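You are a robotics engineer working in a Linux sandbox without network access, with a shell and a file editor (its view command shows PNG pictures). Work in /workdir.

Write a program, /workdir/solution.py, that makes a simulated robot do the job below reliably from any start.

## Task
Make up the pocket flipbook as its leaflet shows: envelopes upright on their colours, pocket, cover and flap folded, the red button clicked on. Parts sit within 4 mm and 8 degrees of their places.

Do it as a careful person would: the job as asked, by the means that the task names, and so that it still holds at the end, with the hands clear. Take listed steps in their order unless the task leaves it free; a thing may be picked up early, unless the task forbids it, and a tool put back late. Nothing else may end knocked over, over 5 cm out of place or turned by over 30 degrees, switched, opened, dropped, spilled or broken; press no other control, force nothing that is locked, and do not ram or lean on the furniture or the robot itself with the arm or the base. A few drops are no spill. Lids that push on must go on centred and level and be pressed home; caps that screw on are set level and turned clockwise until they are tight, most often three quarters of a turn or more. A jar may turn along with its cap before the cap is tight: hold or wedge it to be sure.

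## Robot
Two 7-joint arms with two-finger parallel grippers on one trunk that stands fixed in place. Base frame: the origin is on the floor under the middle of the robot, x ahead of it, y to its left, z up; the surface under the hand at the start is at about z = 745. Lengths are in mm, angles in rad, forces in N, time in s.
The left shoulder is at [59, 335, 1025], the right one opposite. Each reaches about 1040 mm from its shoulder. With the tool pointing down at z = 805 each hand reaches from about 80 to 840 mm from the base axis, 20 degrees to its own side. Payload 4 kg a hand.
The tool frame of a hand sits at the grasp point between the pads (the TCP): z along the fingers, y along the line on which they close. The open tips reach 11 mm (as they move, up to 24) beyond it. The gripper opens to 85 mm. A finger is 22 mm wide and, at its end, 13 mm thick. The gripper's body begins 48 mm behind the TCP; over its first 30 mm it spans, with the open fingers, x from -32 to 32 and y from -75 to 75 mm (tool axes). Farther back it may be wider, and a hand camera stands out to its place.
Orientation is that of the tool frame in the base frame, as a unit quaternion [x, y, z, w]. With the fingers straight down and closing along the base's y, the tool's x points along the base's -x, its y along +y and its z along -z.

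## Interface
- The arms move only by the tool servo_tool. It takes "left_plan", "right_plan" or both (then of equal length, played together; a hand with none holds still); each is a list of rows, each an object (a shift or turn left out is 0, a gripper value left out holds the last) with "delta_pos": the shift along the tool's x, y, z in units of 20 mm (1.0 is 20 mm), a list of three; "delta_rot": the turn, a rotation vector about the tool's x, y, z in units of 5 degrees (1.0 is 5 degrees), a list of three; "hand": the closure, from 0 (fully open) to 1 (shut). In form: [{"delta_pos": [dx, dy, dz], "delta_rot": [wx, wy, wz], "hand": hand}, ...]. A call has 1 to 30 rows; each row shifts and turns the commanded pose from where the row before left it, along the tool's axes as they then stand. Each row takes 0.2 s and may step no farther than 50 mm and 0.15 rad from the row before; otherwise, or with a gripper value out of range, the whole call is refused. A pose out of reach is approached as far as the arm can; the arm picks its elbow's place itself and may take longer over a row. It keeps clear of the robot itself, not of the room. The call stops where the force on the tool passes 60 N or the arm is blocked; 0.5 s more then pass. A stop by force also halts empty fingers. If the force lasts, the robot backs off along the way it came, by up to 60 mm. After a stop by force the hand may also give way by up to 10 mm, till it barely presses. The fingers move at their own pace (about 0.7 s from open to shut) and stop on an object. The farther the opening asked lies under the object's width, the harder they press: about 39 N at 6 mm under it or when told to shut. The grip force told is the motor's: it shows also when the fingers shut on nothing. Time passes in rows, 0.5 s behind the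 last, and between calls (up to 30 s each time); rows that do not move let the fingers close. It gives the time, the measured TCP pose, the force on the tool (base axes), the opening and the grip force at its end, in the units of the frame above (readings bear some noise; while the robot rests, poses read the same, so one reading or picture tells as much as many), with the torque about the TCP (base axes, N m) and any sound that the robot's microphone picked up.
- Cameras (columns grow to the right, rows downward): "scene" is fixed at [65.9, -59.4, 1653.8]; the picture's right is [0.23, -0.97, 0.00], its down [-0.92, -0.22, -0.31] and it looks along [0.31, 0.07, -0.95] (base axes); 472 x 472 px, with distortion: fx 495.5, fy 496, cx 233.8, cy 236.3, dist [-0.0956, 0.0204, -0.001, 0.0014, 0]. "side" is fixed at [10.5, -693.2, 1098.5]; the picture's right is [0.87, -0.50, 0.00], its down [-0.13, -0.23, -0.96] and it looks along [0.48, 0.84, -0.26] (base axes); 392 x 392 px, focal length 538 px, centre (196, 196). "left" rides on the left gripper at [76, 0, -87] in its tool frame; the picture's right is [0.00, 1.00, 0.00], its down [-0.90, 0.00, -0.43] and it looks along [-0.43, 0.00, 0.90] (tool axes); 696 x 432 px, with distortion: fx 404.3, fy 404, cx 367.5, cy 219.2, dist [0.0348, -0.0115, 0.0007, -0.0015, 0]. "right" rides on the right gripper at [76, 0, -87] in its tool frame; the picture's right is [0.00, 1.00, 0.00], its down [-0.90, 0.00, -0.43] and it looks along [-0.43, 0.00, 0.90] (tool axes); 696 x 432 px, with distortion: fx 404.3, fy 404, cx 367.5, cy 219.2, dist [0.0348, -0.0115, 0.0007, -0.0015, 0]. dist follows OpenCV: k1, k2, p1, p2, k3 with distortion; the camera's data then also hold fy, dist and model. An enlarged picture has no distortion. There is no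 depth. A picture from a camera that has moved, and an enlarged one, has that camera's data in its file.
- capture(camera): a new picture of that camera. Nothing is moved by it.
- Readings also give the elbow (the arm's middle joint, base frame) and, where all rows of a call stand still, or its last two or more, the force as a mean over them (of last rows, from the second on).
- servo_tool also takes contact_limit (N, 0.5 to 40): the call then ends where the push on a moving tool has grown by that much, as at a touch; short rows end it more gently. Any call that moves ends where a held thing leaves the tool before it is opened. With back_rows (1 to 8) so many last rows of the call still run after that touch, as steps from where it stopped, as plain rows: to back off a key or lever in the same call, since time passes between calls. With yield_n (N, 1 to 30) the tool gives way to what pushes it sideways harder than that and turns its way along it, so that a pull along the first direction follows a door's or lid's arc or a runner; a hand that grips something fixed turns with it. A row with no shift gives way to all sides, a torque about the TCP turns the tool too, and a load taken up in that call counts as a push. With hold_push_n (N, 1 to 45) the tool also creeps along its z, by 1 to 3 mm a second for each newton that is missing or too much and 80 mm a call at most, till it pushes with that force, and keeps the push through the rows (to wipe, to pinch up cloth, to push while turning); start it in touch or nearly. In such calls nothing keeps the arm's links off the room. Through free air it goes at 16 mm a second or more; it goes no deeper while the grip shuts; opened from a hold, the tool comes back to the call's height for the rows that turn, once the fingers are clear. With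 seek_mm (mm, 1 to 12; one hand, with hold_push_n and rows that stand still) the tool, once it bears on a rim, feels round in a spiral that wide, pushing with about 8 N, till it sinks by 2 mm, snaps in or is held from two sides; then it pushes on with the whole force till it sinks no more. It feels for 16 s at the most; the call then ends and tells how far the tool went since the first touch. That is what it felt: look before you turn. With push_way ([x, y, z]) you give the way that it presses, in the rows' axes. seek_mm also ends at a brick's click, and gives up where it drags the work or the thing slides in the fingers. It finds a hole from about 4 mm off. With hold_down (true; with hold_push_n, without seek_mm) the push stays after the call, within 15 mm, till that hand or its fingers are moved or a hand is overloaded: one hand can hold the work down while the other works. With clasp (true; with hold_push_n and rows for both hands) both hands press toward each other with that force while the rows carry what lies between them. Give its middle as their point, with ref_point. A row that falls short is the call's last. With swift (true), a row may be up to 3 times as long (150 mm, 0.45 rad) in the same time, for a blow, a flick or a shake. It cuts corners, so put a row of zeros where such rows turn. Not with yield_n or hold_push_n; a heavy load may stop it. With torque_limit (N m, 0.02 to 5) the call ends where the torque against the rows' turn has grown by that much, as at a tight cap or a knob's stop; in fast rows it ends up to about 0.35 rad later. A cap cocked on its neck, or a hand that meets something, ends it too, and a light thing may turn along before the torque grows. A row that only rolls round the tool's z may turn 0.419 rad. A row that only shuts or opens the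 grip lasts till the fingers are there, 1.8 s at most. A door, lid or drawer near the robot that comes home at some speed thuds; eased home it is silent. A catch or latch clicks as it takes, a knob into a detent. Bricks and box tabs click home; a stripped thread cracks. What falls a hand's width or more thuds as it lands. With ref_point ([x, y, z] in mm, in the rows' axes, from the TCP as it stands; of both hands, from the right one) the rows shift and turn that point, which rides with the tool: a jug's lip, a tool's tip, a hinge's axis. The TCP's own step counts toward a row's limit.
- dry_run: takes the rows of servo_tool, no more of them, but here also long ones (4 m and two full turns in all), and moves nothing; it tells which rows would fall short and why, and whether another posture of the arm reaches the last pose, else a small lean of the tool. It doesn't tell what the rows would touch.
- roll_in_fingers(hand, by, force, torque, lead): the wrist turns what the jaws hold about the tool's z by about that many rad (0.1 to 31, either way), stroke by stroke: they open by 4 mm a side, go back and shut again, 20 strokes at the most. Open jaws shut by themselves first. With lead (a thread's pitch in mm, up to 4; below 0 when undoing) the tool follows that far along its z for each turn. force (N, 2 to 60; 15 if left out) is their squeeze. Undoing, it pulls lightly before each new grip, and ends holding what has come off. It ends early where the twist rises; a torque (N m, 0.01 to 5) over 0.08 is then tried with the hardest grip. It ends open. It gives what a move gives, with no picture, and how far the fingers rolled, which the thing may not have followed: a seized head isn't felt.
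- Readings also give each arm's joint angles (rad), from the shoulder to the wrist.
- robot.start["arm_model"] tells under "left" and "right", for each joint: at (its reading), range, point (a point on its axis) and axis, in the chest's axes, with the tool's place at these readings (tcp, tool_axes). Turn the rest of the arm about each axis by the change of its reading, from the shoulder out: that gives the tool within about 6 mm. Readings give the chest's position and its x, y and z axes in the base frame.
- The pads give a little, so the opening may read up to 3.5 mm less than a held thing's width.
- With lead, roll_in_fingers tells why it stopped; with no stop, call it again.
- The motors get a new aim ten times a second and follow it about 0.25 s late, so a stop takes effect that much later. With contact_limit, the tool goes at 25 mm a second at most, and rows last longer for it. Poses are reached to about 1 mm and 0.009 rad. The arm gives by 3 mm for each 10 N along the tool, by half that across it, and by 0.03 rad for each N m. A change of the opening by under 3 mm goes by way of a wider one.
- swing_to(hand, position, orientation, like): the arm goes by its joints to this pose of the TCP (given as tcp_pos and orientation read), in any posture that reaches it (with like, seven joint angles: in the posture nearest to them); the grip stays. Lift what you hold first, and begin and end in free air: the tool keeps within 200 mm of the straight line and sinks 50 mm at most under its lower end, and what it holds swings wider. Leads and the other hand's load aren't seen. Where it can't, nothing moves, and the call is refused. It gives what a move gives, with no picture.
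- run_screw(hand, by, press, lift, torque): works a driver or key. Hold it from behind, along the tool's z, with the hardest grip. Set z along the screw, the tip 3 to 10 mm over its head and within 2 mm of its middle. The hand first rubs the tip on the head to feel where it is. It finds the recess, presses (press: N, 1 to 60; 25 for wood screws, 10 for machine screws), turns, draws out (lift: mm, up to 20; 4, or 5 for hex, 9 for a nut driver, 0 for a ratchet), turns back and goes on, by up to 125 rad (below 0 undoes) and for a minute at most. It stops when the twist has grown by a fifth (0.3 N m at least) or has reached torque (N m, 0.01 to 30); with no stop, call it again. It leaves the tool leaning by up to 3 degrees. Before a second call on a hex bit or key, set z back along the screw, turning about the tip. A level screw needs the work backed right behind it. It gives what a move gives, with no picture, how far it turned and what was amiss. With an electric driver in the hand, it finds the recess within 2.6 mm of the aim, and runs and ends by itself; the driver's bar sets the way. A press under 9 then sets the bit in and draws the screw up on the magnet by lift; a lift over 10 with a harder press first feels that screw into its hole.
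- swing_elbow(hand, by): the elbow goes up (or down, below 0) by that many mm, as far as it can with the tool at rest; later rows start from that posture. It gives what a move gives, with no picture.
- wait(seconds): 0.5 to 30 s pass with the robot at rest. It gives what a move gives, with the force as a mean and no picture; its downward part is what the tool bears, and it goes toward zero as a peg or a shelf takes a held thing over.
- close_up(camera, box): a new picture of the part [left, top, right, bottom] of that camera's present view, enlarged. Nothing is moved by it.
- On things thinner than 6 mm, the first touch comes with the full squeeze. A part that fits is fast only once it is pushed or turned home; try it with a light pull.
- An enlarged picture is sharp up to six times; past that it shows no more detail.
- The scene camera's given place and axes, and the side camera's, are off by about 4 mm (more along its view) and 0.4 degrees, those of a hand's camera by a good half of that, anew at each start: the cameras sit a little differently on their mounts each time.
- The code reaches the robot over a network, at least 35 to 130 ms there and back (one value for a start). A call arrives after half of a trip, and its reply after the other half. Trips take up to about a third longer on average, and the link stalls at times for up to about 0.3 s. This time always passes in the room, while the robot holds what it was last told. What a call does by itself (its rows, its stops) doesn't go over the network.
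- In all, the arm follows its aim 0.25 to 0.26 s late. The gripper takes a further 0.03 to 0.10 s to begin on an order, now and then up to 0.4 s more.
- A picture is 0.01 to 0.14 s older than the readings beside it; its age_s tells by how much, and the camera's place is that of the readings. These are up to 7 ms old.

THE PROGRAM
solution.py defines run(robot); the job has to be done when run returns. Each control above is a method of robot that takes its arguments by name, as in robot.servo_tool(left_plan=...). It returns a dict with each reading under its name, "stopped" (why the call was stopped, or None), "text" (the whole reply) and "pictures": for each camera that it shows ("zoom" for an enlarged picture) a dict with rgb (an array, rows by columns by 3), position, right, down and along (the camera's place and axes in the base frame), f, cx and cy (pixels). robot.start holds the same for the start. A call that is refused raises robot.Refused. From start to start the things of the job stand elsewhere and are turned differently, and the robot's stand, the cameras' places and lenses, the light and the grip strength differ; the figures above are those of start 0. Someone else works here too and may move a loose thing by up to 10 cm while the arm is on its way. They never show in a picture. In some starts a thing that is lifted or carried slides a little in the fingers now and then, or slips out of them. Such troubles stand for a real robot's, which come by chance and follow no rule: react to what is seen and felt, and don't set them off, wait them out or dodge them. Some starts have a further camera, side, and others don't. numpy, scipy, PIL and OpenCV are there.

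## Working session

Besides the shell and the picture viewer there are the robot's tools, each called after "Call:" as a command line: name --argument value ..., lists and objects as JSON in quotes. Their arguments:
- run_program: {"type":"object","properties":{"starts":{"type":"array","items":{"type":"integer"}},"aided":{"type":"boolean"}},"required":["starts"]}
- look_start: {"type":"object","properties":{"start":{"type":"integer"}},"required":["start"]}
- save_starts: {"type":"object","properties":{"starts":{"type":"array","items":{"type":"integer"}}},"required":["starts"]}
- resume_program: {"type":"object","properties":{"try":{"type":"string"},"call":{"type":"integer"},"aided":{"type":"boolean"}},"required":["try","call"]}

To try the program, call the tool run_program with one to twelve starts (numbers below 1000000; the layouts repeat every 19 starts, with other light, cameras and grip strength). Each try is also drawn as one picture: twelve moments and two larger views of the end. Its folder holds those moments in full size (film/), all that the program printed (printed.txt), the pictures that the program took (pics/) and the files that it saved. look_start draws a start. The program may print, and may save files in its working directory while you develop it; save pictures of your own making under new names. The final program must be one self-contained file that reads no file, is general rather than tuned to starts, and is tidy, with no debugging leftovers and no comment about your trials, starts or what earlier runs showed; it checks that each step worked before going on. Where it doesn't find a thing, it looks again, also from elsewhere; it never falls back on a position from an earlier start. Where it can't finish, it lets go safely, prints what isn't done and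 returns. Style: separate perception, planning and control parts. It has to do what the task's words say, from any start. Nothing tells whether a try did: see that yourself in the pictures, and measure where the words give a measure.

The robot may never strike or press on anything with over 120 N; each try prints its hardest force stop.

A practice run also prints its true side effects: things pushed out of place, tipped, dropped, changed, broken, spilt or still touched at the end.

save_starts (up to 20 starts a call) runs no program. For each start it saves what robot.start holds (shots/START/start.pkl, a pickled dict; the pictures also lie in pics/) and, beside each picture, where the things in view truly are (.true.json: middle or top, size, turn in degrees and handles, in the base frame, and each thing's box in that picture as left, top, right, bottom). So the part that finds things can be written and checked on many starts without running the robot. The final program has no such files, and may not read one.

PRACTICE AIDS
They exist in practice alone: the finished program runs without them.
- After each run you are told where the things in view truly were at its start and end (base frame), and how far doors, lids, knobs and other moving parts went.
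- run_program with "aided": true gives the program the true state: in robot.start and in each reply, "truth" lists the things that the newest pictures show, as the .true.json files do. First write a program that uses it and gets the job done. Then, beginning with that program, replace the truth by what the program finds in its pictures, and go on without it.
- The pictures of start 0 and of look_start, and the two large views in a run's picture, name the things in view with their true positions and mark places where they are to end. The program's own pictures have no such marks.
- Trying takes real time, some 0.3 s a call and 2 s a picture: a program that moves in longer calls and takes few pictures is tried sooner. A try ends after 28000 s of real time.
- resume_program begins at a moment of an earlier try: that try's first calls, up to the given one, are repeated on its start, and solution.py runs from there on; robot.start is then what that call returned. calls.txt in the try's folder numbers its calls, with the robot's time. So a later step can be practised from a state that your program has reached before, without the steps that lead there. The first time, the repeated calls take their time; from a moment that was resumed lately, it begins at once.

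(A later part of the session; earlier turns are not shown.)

```bash
cd /workdir && cat src/f_job.py
```

```text
class Job:
    """The leaflet's steps."""

    def __init__(self, robot):
        self.room = Room()
        self.body = Body(robot, self.room)
        self.finder = Finder(robot, self.body, self.room)
        self.eyes, self.planner = self.finder.eyes, self.body.planner
        self.left, self.right = self.body.arms.values()
        self.goal, self.flap_azimuth = None, None
        self.carrier, self.taken_at, self.span = None, None, None

    @property
    def book(self):
        return self.finder.book

    def steps(self):
        return [("finding the parts", self.finder.survey), ("making room", self.make_room),
                *[("the " + LABELS[colour], partial(self.put_envelope, colour)) for colour in COLOURS],
                ("the pocket", self.fold_pocket), ("the cover", self.fold_cover), ("the flap", self.fold_flap),
                ("the button", self.put_button), ("the last check", self.inspect)]

    def let_go(self):
        """Put back what is carried, and take both hands away."""
        if self.carrier:
            with suppress(Failed):
                self.body.approach(self.carrier, self.taken_at, None)
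            self.carrier.touch(-100 * UP, 2, 4)
            self.release()
        for arm in (self.left, self.right):
            self.body.rise(arm, 70)
        for arm in (self.left, self.right):
            self.body.park(arm)

    # ---------------------------------------------------------------- taking things

    def reach_for(self, name, plan, hands=HANDS):
        """Bring a hand over a thing and see it from there. plan(thing) gives (hand, grip, span, later poses)."""
        for slack in (0, 0, 2, 4, 6, 8):
            guess = self.finder.things[name]
            hand, grip, span, later = plan(guess)
            arm = self.body.make_way(hand, hands)
            self.body.travel(arm, [backed(grip, 75), grip, *later], span + GRIP_PLAY)
            if not self.finder.see(name, self.eyes.view(hand)):
                self.finder.find(name, hands)
                continue
            thing = self.finder.things[name]
            if thing.near(guess, 4 + slack if name in self.finder.lifted else 12, 15, 4 + slack):
                return arm, thing.pose(guess.local_pose(grip)), span
        raise Failed(f"the hand did not get over the {LABELS[name]}")

    def take(self, name, arm, grip, span):
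        """Come down to a grip, close the fingers and lift; True if they then hold the thing."""
        arm.go(backed(grip, 22), step=25)
        if not self.finder.still_there(name, self.eyes.view(arm.name)):
            return False
        if name == "button":
            self.close_on_button(arm, grip)
        else:
            grip = self.close_on_envelope(arm, grip, span, 3 * (name in self.finder.lifted))
        self.finder.lifted.add(name)
        if arm.holds(span) and not arm.shift(22 * UP, step=8) and arm.holds(span):
            self.carrier, self.taken_at, self.span = arm, grip, span
            return True
        arm.grip(span + GRIP_PLAY)
        self.planner.balked.append(grip)
        return False

    def close_on_button(self, arm, grip):
        if not arm.go(grip, step=5, contact_limit=3):
            arm.settle(grip)
            arm.grip(0)

    def close_on_envelope(self, arm, grip, span, doubt):
        """Close at a grip, or deeper by `doubt` if there is room; gives the grip that it came to.

        Where the ground is in the way, the fingers skim it and squeeze gently, lest they climb the envelope.
        One of them then holds the book down while the other peels the envelope off.
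        """
        growth = tip_reach(span) - tip_reach(arm.width)
        if not arm.go(backed(grip, -doubt - growth), step=5, contact_limit=2.5):
            grip = backed(grip, -doubt / 2)
            arm.settle(grip)
            arm.grip(span - 4)
        elif (grip[0] - arm.pos) @ grip[1][:, 2] + growth < 7:
            arm.level()
            arm.go(backed((arm.aim, arm.aim_rot), growth - 0.3))
            arm.grip(span - 3)
            if arm.holds(span):
                arm.rock(np.sign((self.book.at([-45, 0, 0]) - arm.pos) @ arm.rot[:, 1]), 9, turn_step=0.03)
        return grip

    def still_carried(self, name):
        """Whether the thing is still between the fingers; if not, it is expected under the hand."""
        arm = self.carrier
        if not arm.holds(self.span):
            turned = Rotation.from_matrix(arm.rot @ self.taken_at[1].T).as_euler("zyx", degrees=True)[0]
            self.finder.things[name] = Frame(*arm.pos[:2], self.finder.things[name].yaw + turned, 30)
            self.carrier = None
        return bool(self.carrier)

    def release(self, play=GRIP_PLAY):
        self.carrier.grip(self.span + play)
        self.body.rise(self.carrier)
        self.carrier = None

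    # ---------------------------------------------------------------- making room

    def make_room(self, insist=False):
        """Put the book and the button where both hands can get at them. A hemmed-in button waits, unless it can't."""
        if not self.goal or self.goal.offset(self.book)[0] > 20:
            self.goal, self.flap_azimuth = self.planner.book_place(self.book)
        for _ in range(8):
            book, button = self.book, self.finder.things["button"]
            place = self.planner.button_place(button, book, self.goal, self.flap_azimuth)
            if place and (insist or button.height or self.staging_grip(button, place)[0] < 10):
                self.move_button(place)
            elif not place and self.planner.worth_sliding(book, self.goal, self.flap_azimuth):
                self.slide_book(self.goal)
                self.finder.find_book()
                if book.near(self.book, 3, 1.5):
                    self.goal = self.book
            else:
                return

    def staging_grip(self, button, place):
        if self.finder.shut:
            return self.planner.button_grip(["right"], [button, place], 0, closed_book_blocks(self.book),
                                            self.body.beside(self.right))
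        waiting = [thing for thing in self.finder.things.values() if thing.height == REST_TOP]
        return self.planner.button_grip(HANDS, [button, place], 0,
                                        open_book_blocks(self.book) + envelope_blocks(waiting))

    def move_button(self, place, hands=HANDS):
        def plan(button):
            _, hand, azimuth = self.staging_grip(button, place)
            grip, goal = (over_button(frame.origin, azimuth, 0) for frame in (button, place))
            return hand, grip, BUTTON_WIDTH, [goal]

        arm, grip, span = self.reach_for("button", plan, hands)
        if self.take("button", arm, grip, span):
            goal = place.origin + grip[0] - self.finder.things["button"].origin, grip[1]
            arm.follow([raised(grip, 28), raised(goal, 28), raised(goal, 6)], step=20)
            if self.still_carried("button"):
                arm.touch(-14 * UP, 2)
                self.release()
                self.finder.things["button"] = place
        self.finder.find("button", hands)

    def slide_book(self, goal):
        """Drag the book along the table with two fingertips on its back."""
        book = self.book
        hand, grip = self.planner.slide_grip(book, goal)
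        arm = self.body.make_way(hand)
        self.body.approach(arm, book.pose(grip), FULL_OPEN, [goal.pose(grip)], above=22)
        self.finder.see_book(self.eyes.view(hand))
        if book.offset(self.book)[0] < 5 and arm.touch(-28 * UP, 2):
            drag, turned = goal.at(grip[0]) - book.at(grip[0]), wrap(goal.yaw - book.yaw)
            lag, turn_lag = 1.5 * drag / max(1, np.linalg.norm(drag)), np.clip(1.5 * turned, -3.5, 3.5)
            arm.level()
            arm.press(6, along=[drag + lag], turned=turned + turn_lag)
            self.finder.book = goal
        self.body.rise(arm)

    # ---------------------------------------------------------------- the envelopes

    def put_envelope(self, colour):
        def plan(envelope):
            target, ground = self.finder.slot(colour), self.finder.ground(colour)
            hand, grip, span = self.planner.envelope_grip(envelope, target, ground, self.may_cling(envelope))
            return hand, envelope.pose(grip), span, [target.pose(grip)]

        missed = False
        for _ in range(12):
            arm, *grip = self.reach_for(colour, plan)
            laid = self.finder.things[colour].near(self.finder.slot(colour), 2.5, 4, 3)
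            if not laid and missed and self.drag_envelope(arm, colour):
                missed = False
            elif not laid:
                missed = not self.take(colour, arm, *grip)
                laid = not missed and self.lay_envelope(arm, colour)
            if laid and self.press_envelope(arm, colour):
                return
        raise Failed(f"the {LABELS[colour]} did not come to lie on its colour")

    def may_cling(self, envelope):
        return any(envelope.offset(self.finder.slot(colour))[0] < 25 for colour in COLOURS)

    def drag_envelope(self, arm, colour):
        """Draw a fallen envelope out into the open with the shut fingers; False if there is no need or no way."""
        envelope = self.finder.things[colour]
        shift = self.planner.drag(envelope, self.finder.ground(colour))
        if shift is None or colour not in self.finder.lifted or self.may_cling(envelope) or self.room.on_rest(envelope):
            return False
        arm.grip(0)
        arm.go(tips_at(envelope.origin + 14 * UP, arm.aim_rot), step=15)
        if arm.touch(-20 * UP, 1.5):
            arm.press(3, along=[shift])
            self.finder.things[colour] = Frame(*(envelope.origin + shift)[:2], envelope.yaw)
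        self.finder.find_book()
        return True

    def lay_envelope(self, arm, colour):
        """Carry an envelope to its colour and let it down; True if that was done."""
        def in_hand(points):
            return arm.pos + (points - grip[0]) @ grip[1] @ arm.rot.T

        grip = self.finder.things[colour].local_pose(self.taken_at)
        lookout = self.book.moved(*(31 * grip[1][:2, 0] - [45, 0]), 0, 35).pose(grip)
        for pose in (lookout, raised(lookout, 50)):
            arm.go(pose, step=25)
            if not self.still_carried(colour):
                return False
            view = self.eyes.view(arm.name)
            view.hide(in_hand(box_points((-31, 31), (-25, 25), (0, 3), 4)), 4)
            if self.finder.see_book(view):
                break
        else:
            self.body.park(arm)
            self.finder.find_book([hand for hand in HANDS if hand != arm.name])
            self.body.approach(self.body.make_way(arm.name), self.finder.slot(colour).pose(grip), None, above=40)
        position, axes = self.finder.slot(colour).pose(grip)
        arm.follow([(position + 32 * UP, axes), (position + 13 * UP, axes)], step=20)
        snowflake = find_snowflake(self.eyes.view(arm.name), colour, in_hand(SNOWFLAKE), 14)
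        if not self.still_carried(colour):
            return False
        slid = np.zeros(3) if snowflake is None else snowflake - in_hand(SNOWFLAKE)
        arm.settle((position - slid + 8 * UP, axes), step=10)
        arm.touch(-15 * UP, 2)
        self.release(7)
        self.finder.things[colour] = self.finder.slot(colour)
        return True

    def envelope_offset(self, colour, view):
        """How far the snowflake lies from where it belongs."""
        wanted = self.finder.slot(colour).at(SNOWFLAKE)
        snowflake = find_snowflake(view, colour, wanted, 12)
        return np.inf if snowflake is None else np.linalg.norm(snowflake - wanted)

    def press_envelope(self, arm, colour):
        view = self.eyes.view(arm.name)
        if not self.finder.see_book(view):
            self.finder.find_book()
            return False
        if self.envelope_offset(colour, view) > 2.7:
            return False
        arm.grip(0)
        arm.go(tips_at(self.finder.slot(colour).at([0, 0, 10]), arm.aim_rot), step=15)
        arm.touch(-16 * UP, 3)
        arm.press(9)
        self.body.rise(arm)
        return True

    # ---------------------------------------------------------------- the folds

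    def way(self, poses):
        return [self.book.pose(pose) for pose in poses]

    def fold_pocket(self):
        """The left hand holds the book; the right one folds the pocket and keeps it down."""
        for _ in range(3):
            self.finder.find("button")
            self.finder.find_book()
            self.make_room(insist=True)
            self.body.approach(self.body.make_way("left"), self.book.pose(BOOK_HOLD), 0, above=12)
            if self.envelope_offset("cream", self.eyes.view("left")) < 6:
                self.left.hold(22, 20)
                self.sweep_pocket()
                self.left.shift(10 * UP, step=2)
                for view in self.finder.views_of_book(["left"]):
                    if self.finder.see_book(view) and shows_pocket_folded(view, self.book):
                        return
            self.let_go()
        raise Failed("the pocket did not fold over")

    def sweep_pocket(self):
        """Stand the pocket and its gusset up, and push it over. One that lies too flat is creased first."""
        right = self.right
        if not self.lift_pocket():
            self.crease(right, POCKET, POCKET_CREASE, 24, (8, 65), [POCKET_HOLD, FLAP_HOLD])
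            self.lift_pocket()
        right.follow(self.way(POCKET_STAND), step=5)
        self.square_gusset()
        right.follow(self.way(POCKET_SWEEP), step=5)
        right.hold(22)

    def lift_pocket(self):
        """Lift the pocket's edge with the side of a fingertip; True if the edge was felt and led it along its arc."""
        book, right = self.book, self.right
        self.body.approach(right, book.pose(POCKET_START), 0, self.way([POCKET_HOLD, FLAP_HOLD]))
        right.settle(book.pose(POCKET_START), step=4)
        if not right.touch(16 * book.v, 2, 1):
            return False
        edge = right.pos
        right.press(2.5, book.v, POCKET.arc(20, 50, 3) @ book.rot.T, lead=2)
        return 8.7 < (right.pos - edge) @ book.v < 16

    def square_gusset(self):
        """Bear on the foot of the upright pocket, and draw it up and in till the gusset under it stands upright.

        The last stretch is made by tilting the hand, which moves its tip in finer steps than shifting it does.
        """
        def reached():
            return (right.pos + tip_reach(0) * right.rot[:, 2] - self.left.pos) @ inward

        right, inward = self.right, self.book.v
        right.touch(-6 * UP, 1.5, 1)
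        right.press(7, inward, lead=7)
        start = reached()
        right.press(7, inward, [2 * UP], step=1, lead=0)
        upright = (start + reached()) / 2 + GUSSET_TRAVEL
        for lift in (1.2, 0.7, 0.5, 0.5):
            if upright - reached() > 3.2:
                right.press(7, inward, [lift * UP], step=1, lead=0)
        for _ in range(14):
            if (missing := upright - reached()) > 1.6:
                right.shift(0.4 * inward + 0.13 * missing * UP)
        for attempt in range(12):
            tilt = turn(self.book.u, min(1.1 + 0.1 * attempt, 1.5))
            right.go((right.aim - 0.45 * inward, tilt @ right.aim_rot), rest=3)
            if upright - reached() + PAD_SHEAR * right.force[2] < 0.25:
                return

    def crease(self, arm, fold, pose, opening, angles, later):
        """Slide a fingertip along the table to a panel's edge and lift the edge, so that the panel stays raised."""
        book = self.book
        self.body.approach(arm, book.pose(pose), opening, self.way(later))
        arm.touch(-14 * UP, 1.5)
        inward = -book.rot @ fold.out
        arm.press(1.5, along=[(10 + 0.14 * fold.point(0, angles[0], fold.length, 0)[2]) * inward], step=2, lead=0)
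        arm.press(2.5, inward, fold.arc(*angles, 8) @ book.rot.T, step=fold.length / 14, lead=1)

    def land(self, arm, fold, way, force, height, rubs, centring):
        """Lay a raised panel on the pin with the shut fingers; True once their tips have sunk to a height.

        A panel that stays on top of the pin is rubbed inward by each of `rubs` in turn, and at last let up again.
        """
        inward = -self.book.rot @ fold.out
        arm.follow(way, step=2.5, contact_limit=3)
        arm.aim_rot = way[-1][1]
        arm.press(force, lead=6)
        start = arm.pos
        for rub in rubs:
            if arm.tip[2] > TABLE + height:
                arm.press(force, along=[1.2 * (rub - (arm.pos - start) @ inward) * inward], step=0.4, lead=1)
        if arm.tip[2] < TABLE + height:
            for distance in centring:
                arm.rub(force, inward, distance)
            return True
        arm.follow(way[-3::-1], step=3)
        return False

    def fold_cover(self):
        """The left hand stands the cover and its spine up, lays the cover on the pin and keeps it down."""
        left, right = self.left, self.right
        self.pinch_cover()
        self.bend_spine()
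        right.shift(12 * UP, step=3)
        right.go(self.book.pose(raised(POCKET_TIP_HOLD, 8)), step=4)
        right.hold(14)
        left.grip(40)
        left.go(backed((left.aim, left.aim_rot), 46), step=10)
        left.follow(self.way(COVER_ROUND), step=12, width=0)
        left.trim()
        left.follow(self.way(COVER_SWEEP), step=5, contact_limit=2.5)
        right.shift(7.5 * UP, step=2)
        right.follow(self.way(POCKET_LEAVE), step=4)
        right.hold(14, 24)
        way = self.way(COVER_LAND)
        if not any(self.land(left, COVER, way, 7, SHUT_COVER + 1, COVER_RUBS, COVER_CENTRING) for _ in range(3)):
            raise Failed("the cover's hole did not go on the stud")
        left.press(COVER_PRESS, stay=True)

    def bend_spine(self):
        """Carry the pinched cover round till its root, as the hand measures it, has stood the spine upright."""
        left, book = self.left, self.book
        lift = left.pos[2] - book.pose(COVER_RAISE[-1])[0][2]
        *rising, relaxed = (raised(pose, lift) for pose in self.way(SPINE_BEND))
        left.follow(rising, step=3)
        for _ in range(6):
            missing = (book.at(SPINE_PEAK) - left.pos - left.rot @ PINCHED_ROOT) @ book.u
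            if missing > 0.5:
                left.shift(min(2, 0.7 * missing) * book.u, step=1)
        left.go(relaxed, step=3)

    def pinch_cover(self):
        """Get a finger under the cover, raise it, and take it between the fingers."""
        left = self.left
        for _ in range(3):
            if self.finder.cover_angle < 15:
                self.crease(left, COVER, COVER_CREASE, 64, (self.finder.cover_angle, 74), [COVER_FORK, COVER_HOLD])
                left.shift(10 * self.book.rot @ COVER.along(70), step=4)
            else:
                self.body.approach(left, self.book.pose(COVER_RETURN[0]), 50, self.way([COVER_FORK, COVER_HOLD]))
            left.follow(self.way(COVER_RETURN), step=15, width=50)
            left.trim()
            left.follow(self.way(COVER_RAISE), step=5, contact_limit=5)
            left.trim()
            left.grip(0)
            if left.width > 3:
                return
            self.body.rise(left, 100)
            any(map(self.finder.see_book, self.finder.views_of_book(["left"])))
        raise Failed("the cover did not come between the fingers")

    def fold_flap(self):
        """The right hand stands the flap and its wing up, lays the flap on the pin and keeps it down."""
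        right, sweep = self.right, flap_sweep(self.flap_azimuth)
        for _ in range(4):
            flap_is_down = right.tip[2] < TABLE + 11
            right.shift(10 * UP, step=3)
            self.follow_pin()
            if flap_is_down:
                self.crease(right, FLAP, FLAP_CREASE, 44, (8, 72), [FLAP_UPRIGHT])
            else:
                self.body.approach(right, self.book.pose(FLAP_CREASE), 44, self.way([FLAP_UPRIGHT]), above=4)
            self.square_wing()
            self.follow_pin()
            self.body.approach(right, self.book.pose(sweep[0]), 0, self.way(sweep[1:]))
            right.settle(self.book.pose(sweep[0]), step=10)
            way = self.way(flap_landing(self.flap_azimuth))
            if self.land(right, FLAP, way, 6, SHUT_FLAP + 2.5, FLAP_RUBS, FLAP_CENTRING) \
                    and shows_book_shut(self.eyes.view("left"), self.book):
                right.press(8, stay=True)
                self.left.shift(12 * UP, step=3)
                self.finder.shut = True
                return
        raise Failed("the flap's hole did not go on the stud")

    def square_wing(self):
        """Bear on the foot of the raised flap, and carry it round till the wing stands upright."""
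        right, book = self.right, self.book
        right.go(book.pose(FLAP_FOOT), step=4)
        right.touch(-6 * UP, 1.5, 1)
        right.press(3, -book.u, FLAP.arc(12, 90, 10, FLAP.strip) @ book.rot.T, step=2, lead=7)
        right.shift(10 * book.u, step=4)
        self.body.rise(right)

    def follow_pin(self):
        """Look at the pin, and take the book to have shifted with it."""
        near = self.book.at(PIN)
        for pose in (None, *self.way(PIN_LOOKS)):
            if pose:
                self.body.travel(self.right, [pose], 50)
            pin = find_pin(self.eyes.view("right" if pose else "left", near), near, 10)
            if pin is not None:
                self.finder.book = Frame(*(self.book.origin + pin - near)[:2], self.book.yaw)
                return
        raise Failed("the stud does not show")

    # ---------------------------------------------------------------- the button

    def put_button(self):
        def plan(button):
            press = self.book.pose(button_press(self.flap_azimuth))
            cost, hand, azimuth = self.planner.button_grip(
                ["left"], [button], BUTTON_LEAN, closed_book_blocks(self.book), self.body.beside(self.left), press)
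            if cost > 28:
                raise Failed("the left hand has no room at the button")
            return hand, over_button(button.origin, azimuth, BUTTON_LEAN), BUTTON_WIDTH, [press]

        for _ in range(6):
            try:
                left, grip, span = self.reach_for("button", plan, ["left"])
            except Failed:
                self.fetch_button()
                continue
            foot = grip[1].T @ (self.finder.things["button"].origin - grip[0])
            if self.take("button", left, grip, span) and self.click_button(foot * [1, 0, 1]):
                self.release()
                return
        raise Failed("the button did not click on")

    def fetch_button(self):
        """The left hand keeps the cover down, while the right one leaves the flap to move a button that it hid."""
        def carrying(place):
            return self.staging_grip(button, place)[0] if self.book.local(place.origin)[1] < 0 else np.inf

        self.body.approach(self.left, self.book.pose(COVER_HOLD), 0)
        self.left.hold(COVER_PRESS)
        self.right.follow(self.way(flap_landing(self.flap_azimuth)[-3::-1]), step=3)
        self.finder.find("button", ["right"])
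        button = self.finder.things["button"]
        if place := self.planner.button_place(button, self.book, self.book, self.flap_azimuth, carrying):
            self.move_button(place, ["right"])
        self.fold_flap()

    def click_button(self, foot):
        """Carry the button, whose foot is at a point of the tool's axes, to the pin and press it on."""
        left, press = self.left, self.book.pose(button_press(self.flap_azimuth))
        self.body.travel(left, [raised(press, 45), press])
        for height in (25, 32, 20, 28):
            left.settle(raised(press, height), step=10)
            if not self.still_carried("button"):
                return False
            near, position = self.book.at(PIN), left.pos + left.rot @ foot
            view = self.eyes.view("left", near + 8 * UP, 35)
            view.free[:] = 1
            pin = find_pin(view, near, 10)
            button = measure_button(view, Frame(*position[:2], 0, position[2] - TABLE), held=True)
            if pin is not None and button:
                foot = left.rot.T @ (button.origin - left.pos)
                if self.feel_for_pin((np.r_[pin[:2], TABLE + PIN[2] + 3] - press[1] @ foot, press[1]), foot):
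                    return True
        raise Failed("the button did not find the stud")

    def feel_for_pin(self, start, foot):
        """Let the button down at one spot after another round a pose, and press where it sinks; True at the click."""
        left, misses = self.left, []
        left.clicked = False
        while len(misses) < 8 and left.holds(self.span):
            left.settle((start[0] + likeliest_offset(misses), start[1]), step=5)
            left.touch(-14 * UP, 2.5, 1)
            reached = left.pos + left.rot @ foot
            if left.clicked or reached[2] < TABLE + PIN[2] - 0.6:
                left.press(10, lead=8)
                if left.clicked:
                    return True
            misses.append((reached - start[0] - start[1] @ foot) * [1, 1, 0])
            left.go((np.r_[left.aim[:2], start[0][2]], start[1]), step=3)
        return False

    def inspect(self):
        """With the hands off, see that the book stays shut and the button on its pin."""
        self.let_go()
        seat = self.book.moved(*PIN[:2], 0, BUTTON_SEAT)
        for view in self.finder.views_of_book(HANDS):
            button = measure_button(view, seat)
            if button and button.offset(seat)[0] < 10 and shows_book_shut(view, self.book):
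                return self.let_go()
        raise Failed("the book does not show shut and buttoned")


def run(robot):
    job = Job(robot)
    steps = job.steps()
    for done, (_, step) in enumerate(steps):
        try:
            step()
        except (Failed, robot.Refused) as error:
            print(f"Stopped, as {error}. Not done: {', '.join(name for name, _ in steps[done:])}.")
            with suppress(Failed, robot.Refused):
                job.let_go()
            return
    print("The flipbook is made up.")
```

```bash
cd /workdir && ls runs/126_start316/pics | grep png | tr '\n' ' '; cat src/f_find.py
```

```text
000_left.png 000_right.png 000_scene.png 000_side.png 004_scene.png 007_left.png 009_left.png 012_left.png 017_right.png 019_right.png 022_right.png 025_scene.png 028_left.png 030_left.png 034_right.png 037_right.png 041_left.png 045_left.png 047_left.png 064_left.png 067_left.png 069_left.png 079_left.png 082_left.png 090_left.png 100_left.png 102_left.png 112_left.png 114_left.png 120_left.png 132_right.png 134_right.png 141_right.png 143_right.png 149_right.png 158_right.png 160_right.png 173_right.png 177_right.png 179_right.png 190_right.png 192_right.png 194_right.png 203_right.png 207_left.png 210_left.png 212_left.png 215_left.png 218_left.png 220_left.png 228_left.png 231_left.png 235_left.png 237_left.png 239_left.png 248_left.png 250_left.png 258_left.png 262_left.png 264_left.png 272_left.png 274_left.png 281_left.png 284_left.png 285_left.png 294_left.png 296_left.png 298_left.png 300_left.png 304_left.png 310_left.png 312_left.png 314_left.png 316_left.png 321_left.png 326_left.png 328_left.png 332_left.png 

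# ======================================================================== the job's steps

class Finder:
    """Moves the cameras to find the things, and keeps where each was last seen."""

    def __init__(self, robot, body, room):
        self.body, self.room, self.eyes = body, room, Eyes(robot, body.arms)
        self.book, self.cover_angle, self.shut = None, 5.0, False
        self.things, self.lifted = {}, set()

    def slot(self, colour):
        u, v, z = slot(colour, self.cover_angle)
        return self.book.moved(u, v, 0, z)

    def ground(self, name, sag=0.0):
        """Points on top of all that a thing may lie on or beside; the book's are lower by the share `sag`."""
        book = self.book.at((closed_book_top() if self.shut else open_book_top()) * [1, 1, 1 - sag])
        blocks = list(self.room.rests)
        for other in set() if self.shut else set(LABELS) - {name}:
            if other == "button":
                blocks += button_blocks(self.things[other])
            elif other in self.lifted:
                blocks += envelope_blocks([self.book.moved(*slot(other, 0)[:2], 0, CARD_TOP)])
            else:
                blocks += envelope_blocks([self.things[other]])
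        return np.vstack([book] + [frame.at(sheet(2 * width, 2 * depth, top)) for frame, width, depth, top in blocks])

    def overviews(self, hands):
        """Views of the whole table: the scene camera's, then those of the free hands from high up."""
        arms = [self.body.arms[hand] for hand in hands]
        for arm in arms:
            self.body.park(arm)
        yield self.eyes.view("scene")
        for arm in arms:
            for x in (320, 480):
                self.body.travel(arm, [looking_at([x, 190 * arm.model.outward], 180, 315)], FULL_OPEN)
                yield self.eyes.view(arm.name)
            self.body.park(arm)

    def search_book(self, hands=HANDS, bare=False):
        for view in self.overviews(hands):
            book = spot_book(view, [450, 0], 400, bare)
            if book:
                self.room.leaflet = spot_leaflet(view, book) or self.room.leaflet
                return book
        raise Failed("the book was not found")

    def guesses(self, name, hands):
        """Where a thing may be: where it was, then wherever something like it shows; no place more than twice."""
        tried = [self.things[name]] if self.things[name] else []
        yield from list(tried)
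        for view in self.overviews(hands):
            for _ in range(2):
                refuted = [place for place in tried if sum(place.offset(other)[0] < 30 for other in tried) > 1]
                if thing := spot(name, view, self.book.origin, 400, self.room.leaflet, refuted):
                    tried.append(thing)
                    yield thing

    def calibrate(self, arm):
        """Find how a hand's camera sits, by looking at the book with the hand turned and leaning."""
        for turned in (0, 30, -30):
            views = []
            for pose in calibration_poses(arm.model.outward, turned):
                with suppress(Failed):
                    self.body.travel(arm, [self.book.pose(pose)], FULL_OPEN)
                    views.append(self.eyes.view(arm.name))
            rough = [book for view in views[:1] + views[-1:] if (book := spot_book(view, self.book.origin, 250))]
            found = len(views) > 1 and rough and measure_camera(views, rough)
            if found:
                self.book, self.eyes.corrections[arm.name] = found
                return self.body.park(arm)
            self.book = rough[-1] if rough else self.search_book()
        raise Failed(f"the {arm.name} camera does not show the book clearly")

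    def survey(self):
        """Calibrate the cameras on the book, and find all the things."""
        self.book = self.search_book(bare=True)
        for arm in self.body.arms.values():
            self.calibrate(arm)
        view = self.eyes.view("scene")
        rough = spot_book(view, self.book.origin, 180, bare=True)
        if rough and rough.offset(self.book)[0] < 25:
            self.eyes.corrections["scene"][:3] = self.book.origin - rough.origin
            view.position += self.book.origin - rough.origin
        self.room.leaflet = spot_leaflet(view, self.book) or self.room.leaflet
        for name in LABELS:
            self.things[name] = spot(name, view, self.book.origin, 400, self.room.leaflet)
        for name in LABELS:
            self.find(name)
        self.room.furnish(self.book, [self.things[colour] for colour in COLOURS], self.things["button"])

    def see_book(self, view):
        """Measure the open book in a view; True if it shows."""
        found = measure_book(view, self.book, self.cover_angle)
        if found:
            self.book, self.cover_angle = found
        return bool(found)

    def see(self, name, view):
        """Measure an envelope or the button in a view, where it was or else near by; True if it shows."""
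        def measure(guess):
            if name == "button":
                button = measure_button(view, Frame(*guess.origin[:2], 0))
                return standing(view, button, self.ground(name)) if button and name in self.lifted else button
            if name in self.lifted:
                self.see_book(view)
                return measure_fallen(view, name, guess.origin, [self.ground(name, sag) for sag in (0, 0.5)])
            return measure_envelope(view, name, guess)

        found = measure(self.things[name])
        if not found and (rough := spot(name, view, self.things[name].origin, 180, self.room.leaflet)):
            found = measure(rough)
        self.things[name] = found or self.things[name]
        return bool(found)

    def still_there(self, name, view):
        """Whether a view from close by shows the thing where it was measured."""
        thing = self.things[name]
        if name == "button":
            found = measure_button(view, thing)
            return bool(found) and found.offset(thing)[0] < 4
        found = find_snowflake(view, name, thing.at(SNOWFLAKE), 8, [thing.normal, UP])
        return found is not None and np.linalg.norm(found - thing.at(SNOWFLAKE)) < 4

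    def view_of(self, point, hands, attempt=0):
        """A view from above a point, by the hand that gets there best; from another side at each attempt."""
        holder = self.body.beside(self.body.arms[hands[0]]) if len(hands) == 1 else None
        hand, pose = self.body.planner.look(point, hands, (180, 225, 135, 270, 90)[attempt % 5], holder)
        self.body.travel(self.body.make_way(hand, hands), [pose], FULL_OPEN)
        return self.eyes.view(hand)

    def views_of_book(self, hands):
        return (self.view_of(self.book.at([-30, 0, 0]), hands, attempt) for attempt in range(3))

    def find_book(self, hands=HANDS):
        if not any(map(self.see_book, self.views_of_book(hands))):
            self.book = self.search_book(hands)
            if not any(map(self.see_book, self.views_of_book(hands))):
                raise Failed("the book does not show clearly")

    def find(self, name, hands=HANDS):
        for attempt, guess in enumerate(self.guesses(name, hands)):
            self.things[name] = guess
            if self.see(name, self.view_of(guess.origin, hands, attempt)):
                return
        raise Failed(f"the {LABELS[name]} was not found")
```

```bash
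cd /workdir && sed -n 50,300p runs/126_start316/calls.txt | cut -c1-110 | awk '{printf "%s\n",$0}' | head -130
```

```text
50 140.6 s servo_tool
51 143.2 s swing_to
52 143.3 s capture
53 144.6 s servo_tool
54 144.7 s capture
55 146.3 s servo_tool
56 147.1 s servo_tool
57 147.9 s servo_tool
58 148.7 s servo_tool
59 149.4 s servo_tool
60 150.6 s servo_tool
61 151.8 s servo_tool
62 153.6 s servo_tool
63 153.6 s capture
64 156.3 s servo_tool
65 156.3 s capture
66 157.2 s servo_tool
67 158.0 s servo_tool
68 158.8 s servo_tool
69 159.5 s servo_tool
70 161.6 s servo_tool
71 162.7 s servo_tool
72 164.1 s servo_tool
73 164.2 s capture
74 167.4 s servo_tool
75 168.5 s servo_tool
76 170.4 s servo_tool
77 171.6 s servo_tool
78 173.0 s servo_tool
79 175.0 s servo_tool
80 177.3 s swing_to
81 177.4 s capture
82 178.7 s servo_tool
83 178.8 s capture
84 180.4 s servo_tool
85 181.2 s servo_tool
86 182.0 s servo_tool
87 182.8 s servo_tool
88 183.6 s servo_tool
89 184.7 s servo_tool
90 185.9 s servo_tool
91 187.8 s servo_tool
92 187.9 s capture
93 190.2 s servo_tool
94 190.3 s capture
95 191.2 s servo_tool
96 191.9 s servo_tool
97 193.4 s servo_tool
98 194.6 s servo_tool
99 196.1 s servo_tool
100 196.1 s capture
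101 199.3 s servo_tool
102 200.5 s servo_tool
103 202.3 s servo_tool
104 203.4 s servo_tool
105 204.8 s servo_tool
106 206.0 s servo_tool
107 211.2 s swing_to
108 212.6 s servo_tool
109 216.4 s swing_to
110 216.5 s capture
111 217.8 s servo_tool
112 217.9 s capture
113 219.6 s servo_tool
114 220.4 s servo_tool
115 221.5 s servo_tool
116 222.7 s servo_tool
117 225.5 s servo_tool
118 225.5 s capture
119 228.2 s servo_tool
120 228.2 s capture
121 229.1 s servo_tool
122 229.9 s servo_tool
123 231.6 s servo_tool
124 232.8 s servo_tool
125 234.2 s servo_tool
126 234.2 s capture
127 237.4 s servo_tool
128 238.6 s servo_tool
129 240.3 s servo_tool
130 241.4 s servo_tool
131 242.8 s servo_tool
132 244.8 s servo_tool
133 247.6 s swing_to
134 247.7 s capture
135 249.0 s servo_tool
136 249.1 s capture
137 250.7 s servo_tool
138 251.5 s servo_tool
139 252.2 s servo_tool
140 253.0 s servo_tool
141 254.2 s servo_tool
142 255.4 s servo_tool
143 258.4 s servo_tool
144 259.9 s servo_tool
145 261.1 s servo_tool
146 273.6 s swing_to
147 273.7 s capture
148 281.5 s servo_tool
149 292.2 s swing_to
150 292.3 s capture
151 299.5 s servo_tool
152 299.5 s capture
153 301.6 s servo_tool
154 303.2 s servo_tool
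155 305.5 s servo_tool
156 306.9 s servo_tool
157 307.7 s servo_tool
158 308.8 s servo_tool
159 310.6 s servo_tool
160 311.8 s servo_tool
161 313.2 s servo_tool
162 313.3 s capture
163 315.2 s servo_tool
164 315.3 s capture
165 319.0 s servo_tool
166 319.1 s capture
167 319.9 s servo_tool
168 320.7 s servo_tool
169 321.5 s servo_tool
170 322.2 s servo_tool
171 323.3 s servo_tool
172 324.5 s servo_tool
173 325.7 s servo_tool
174 325.7 s capture
175 333.6 s swing_to
176 335.4 s servo_tool
177 340.3 s swing_to
178 340.4 s capture
179 345.4 s swing_to
```

```bash
cd /workdir && cat > /tmp/mont.py <<'E'
import sys, cv2, numpy as np, glob
d=sys.argv[1]; out=sys.argv[2]; ids=sys.argv[3:]
ims=[]
for i in ids:
    f=glob.glob(f"{d}/pics/{int(i):03d}_*.png")[0]
    im=cv2.resize(cv2.imread(f),(464,288))
    cv2.putText(im,f.split('/')[-1],(5,20),0,0.7,(0,255,255),2)
    ims.append(im)
while len(ims)%4: ims.append(np.zeros_like(ims[0]))
cv2.imwrite(out,np.vstack([np.hstack(ims[i:i+4]) for i in range(0,len(ims),4)]))
E
python /tmp/mont.py runs/126_start316 /tmp/m316a.png 100 102 112 114 120 132 134 141 143 149 158 160 173 177 179 190
python /tmp/mont.py runs/126_start316 /tmp/m316b.png 192 194 203 207 210 212 215 218 220 228 231 235 237 239 248 258
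```

```text
(no output)
```

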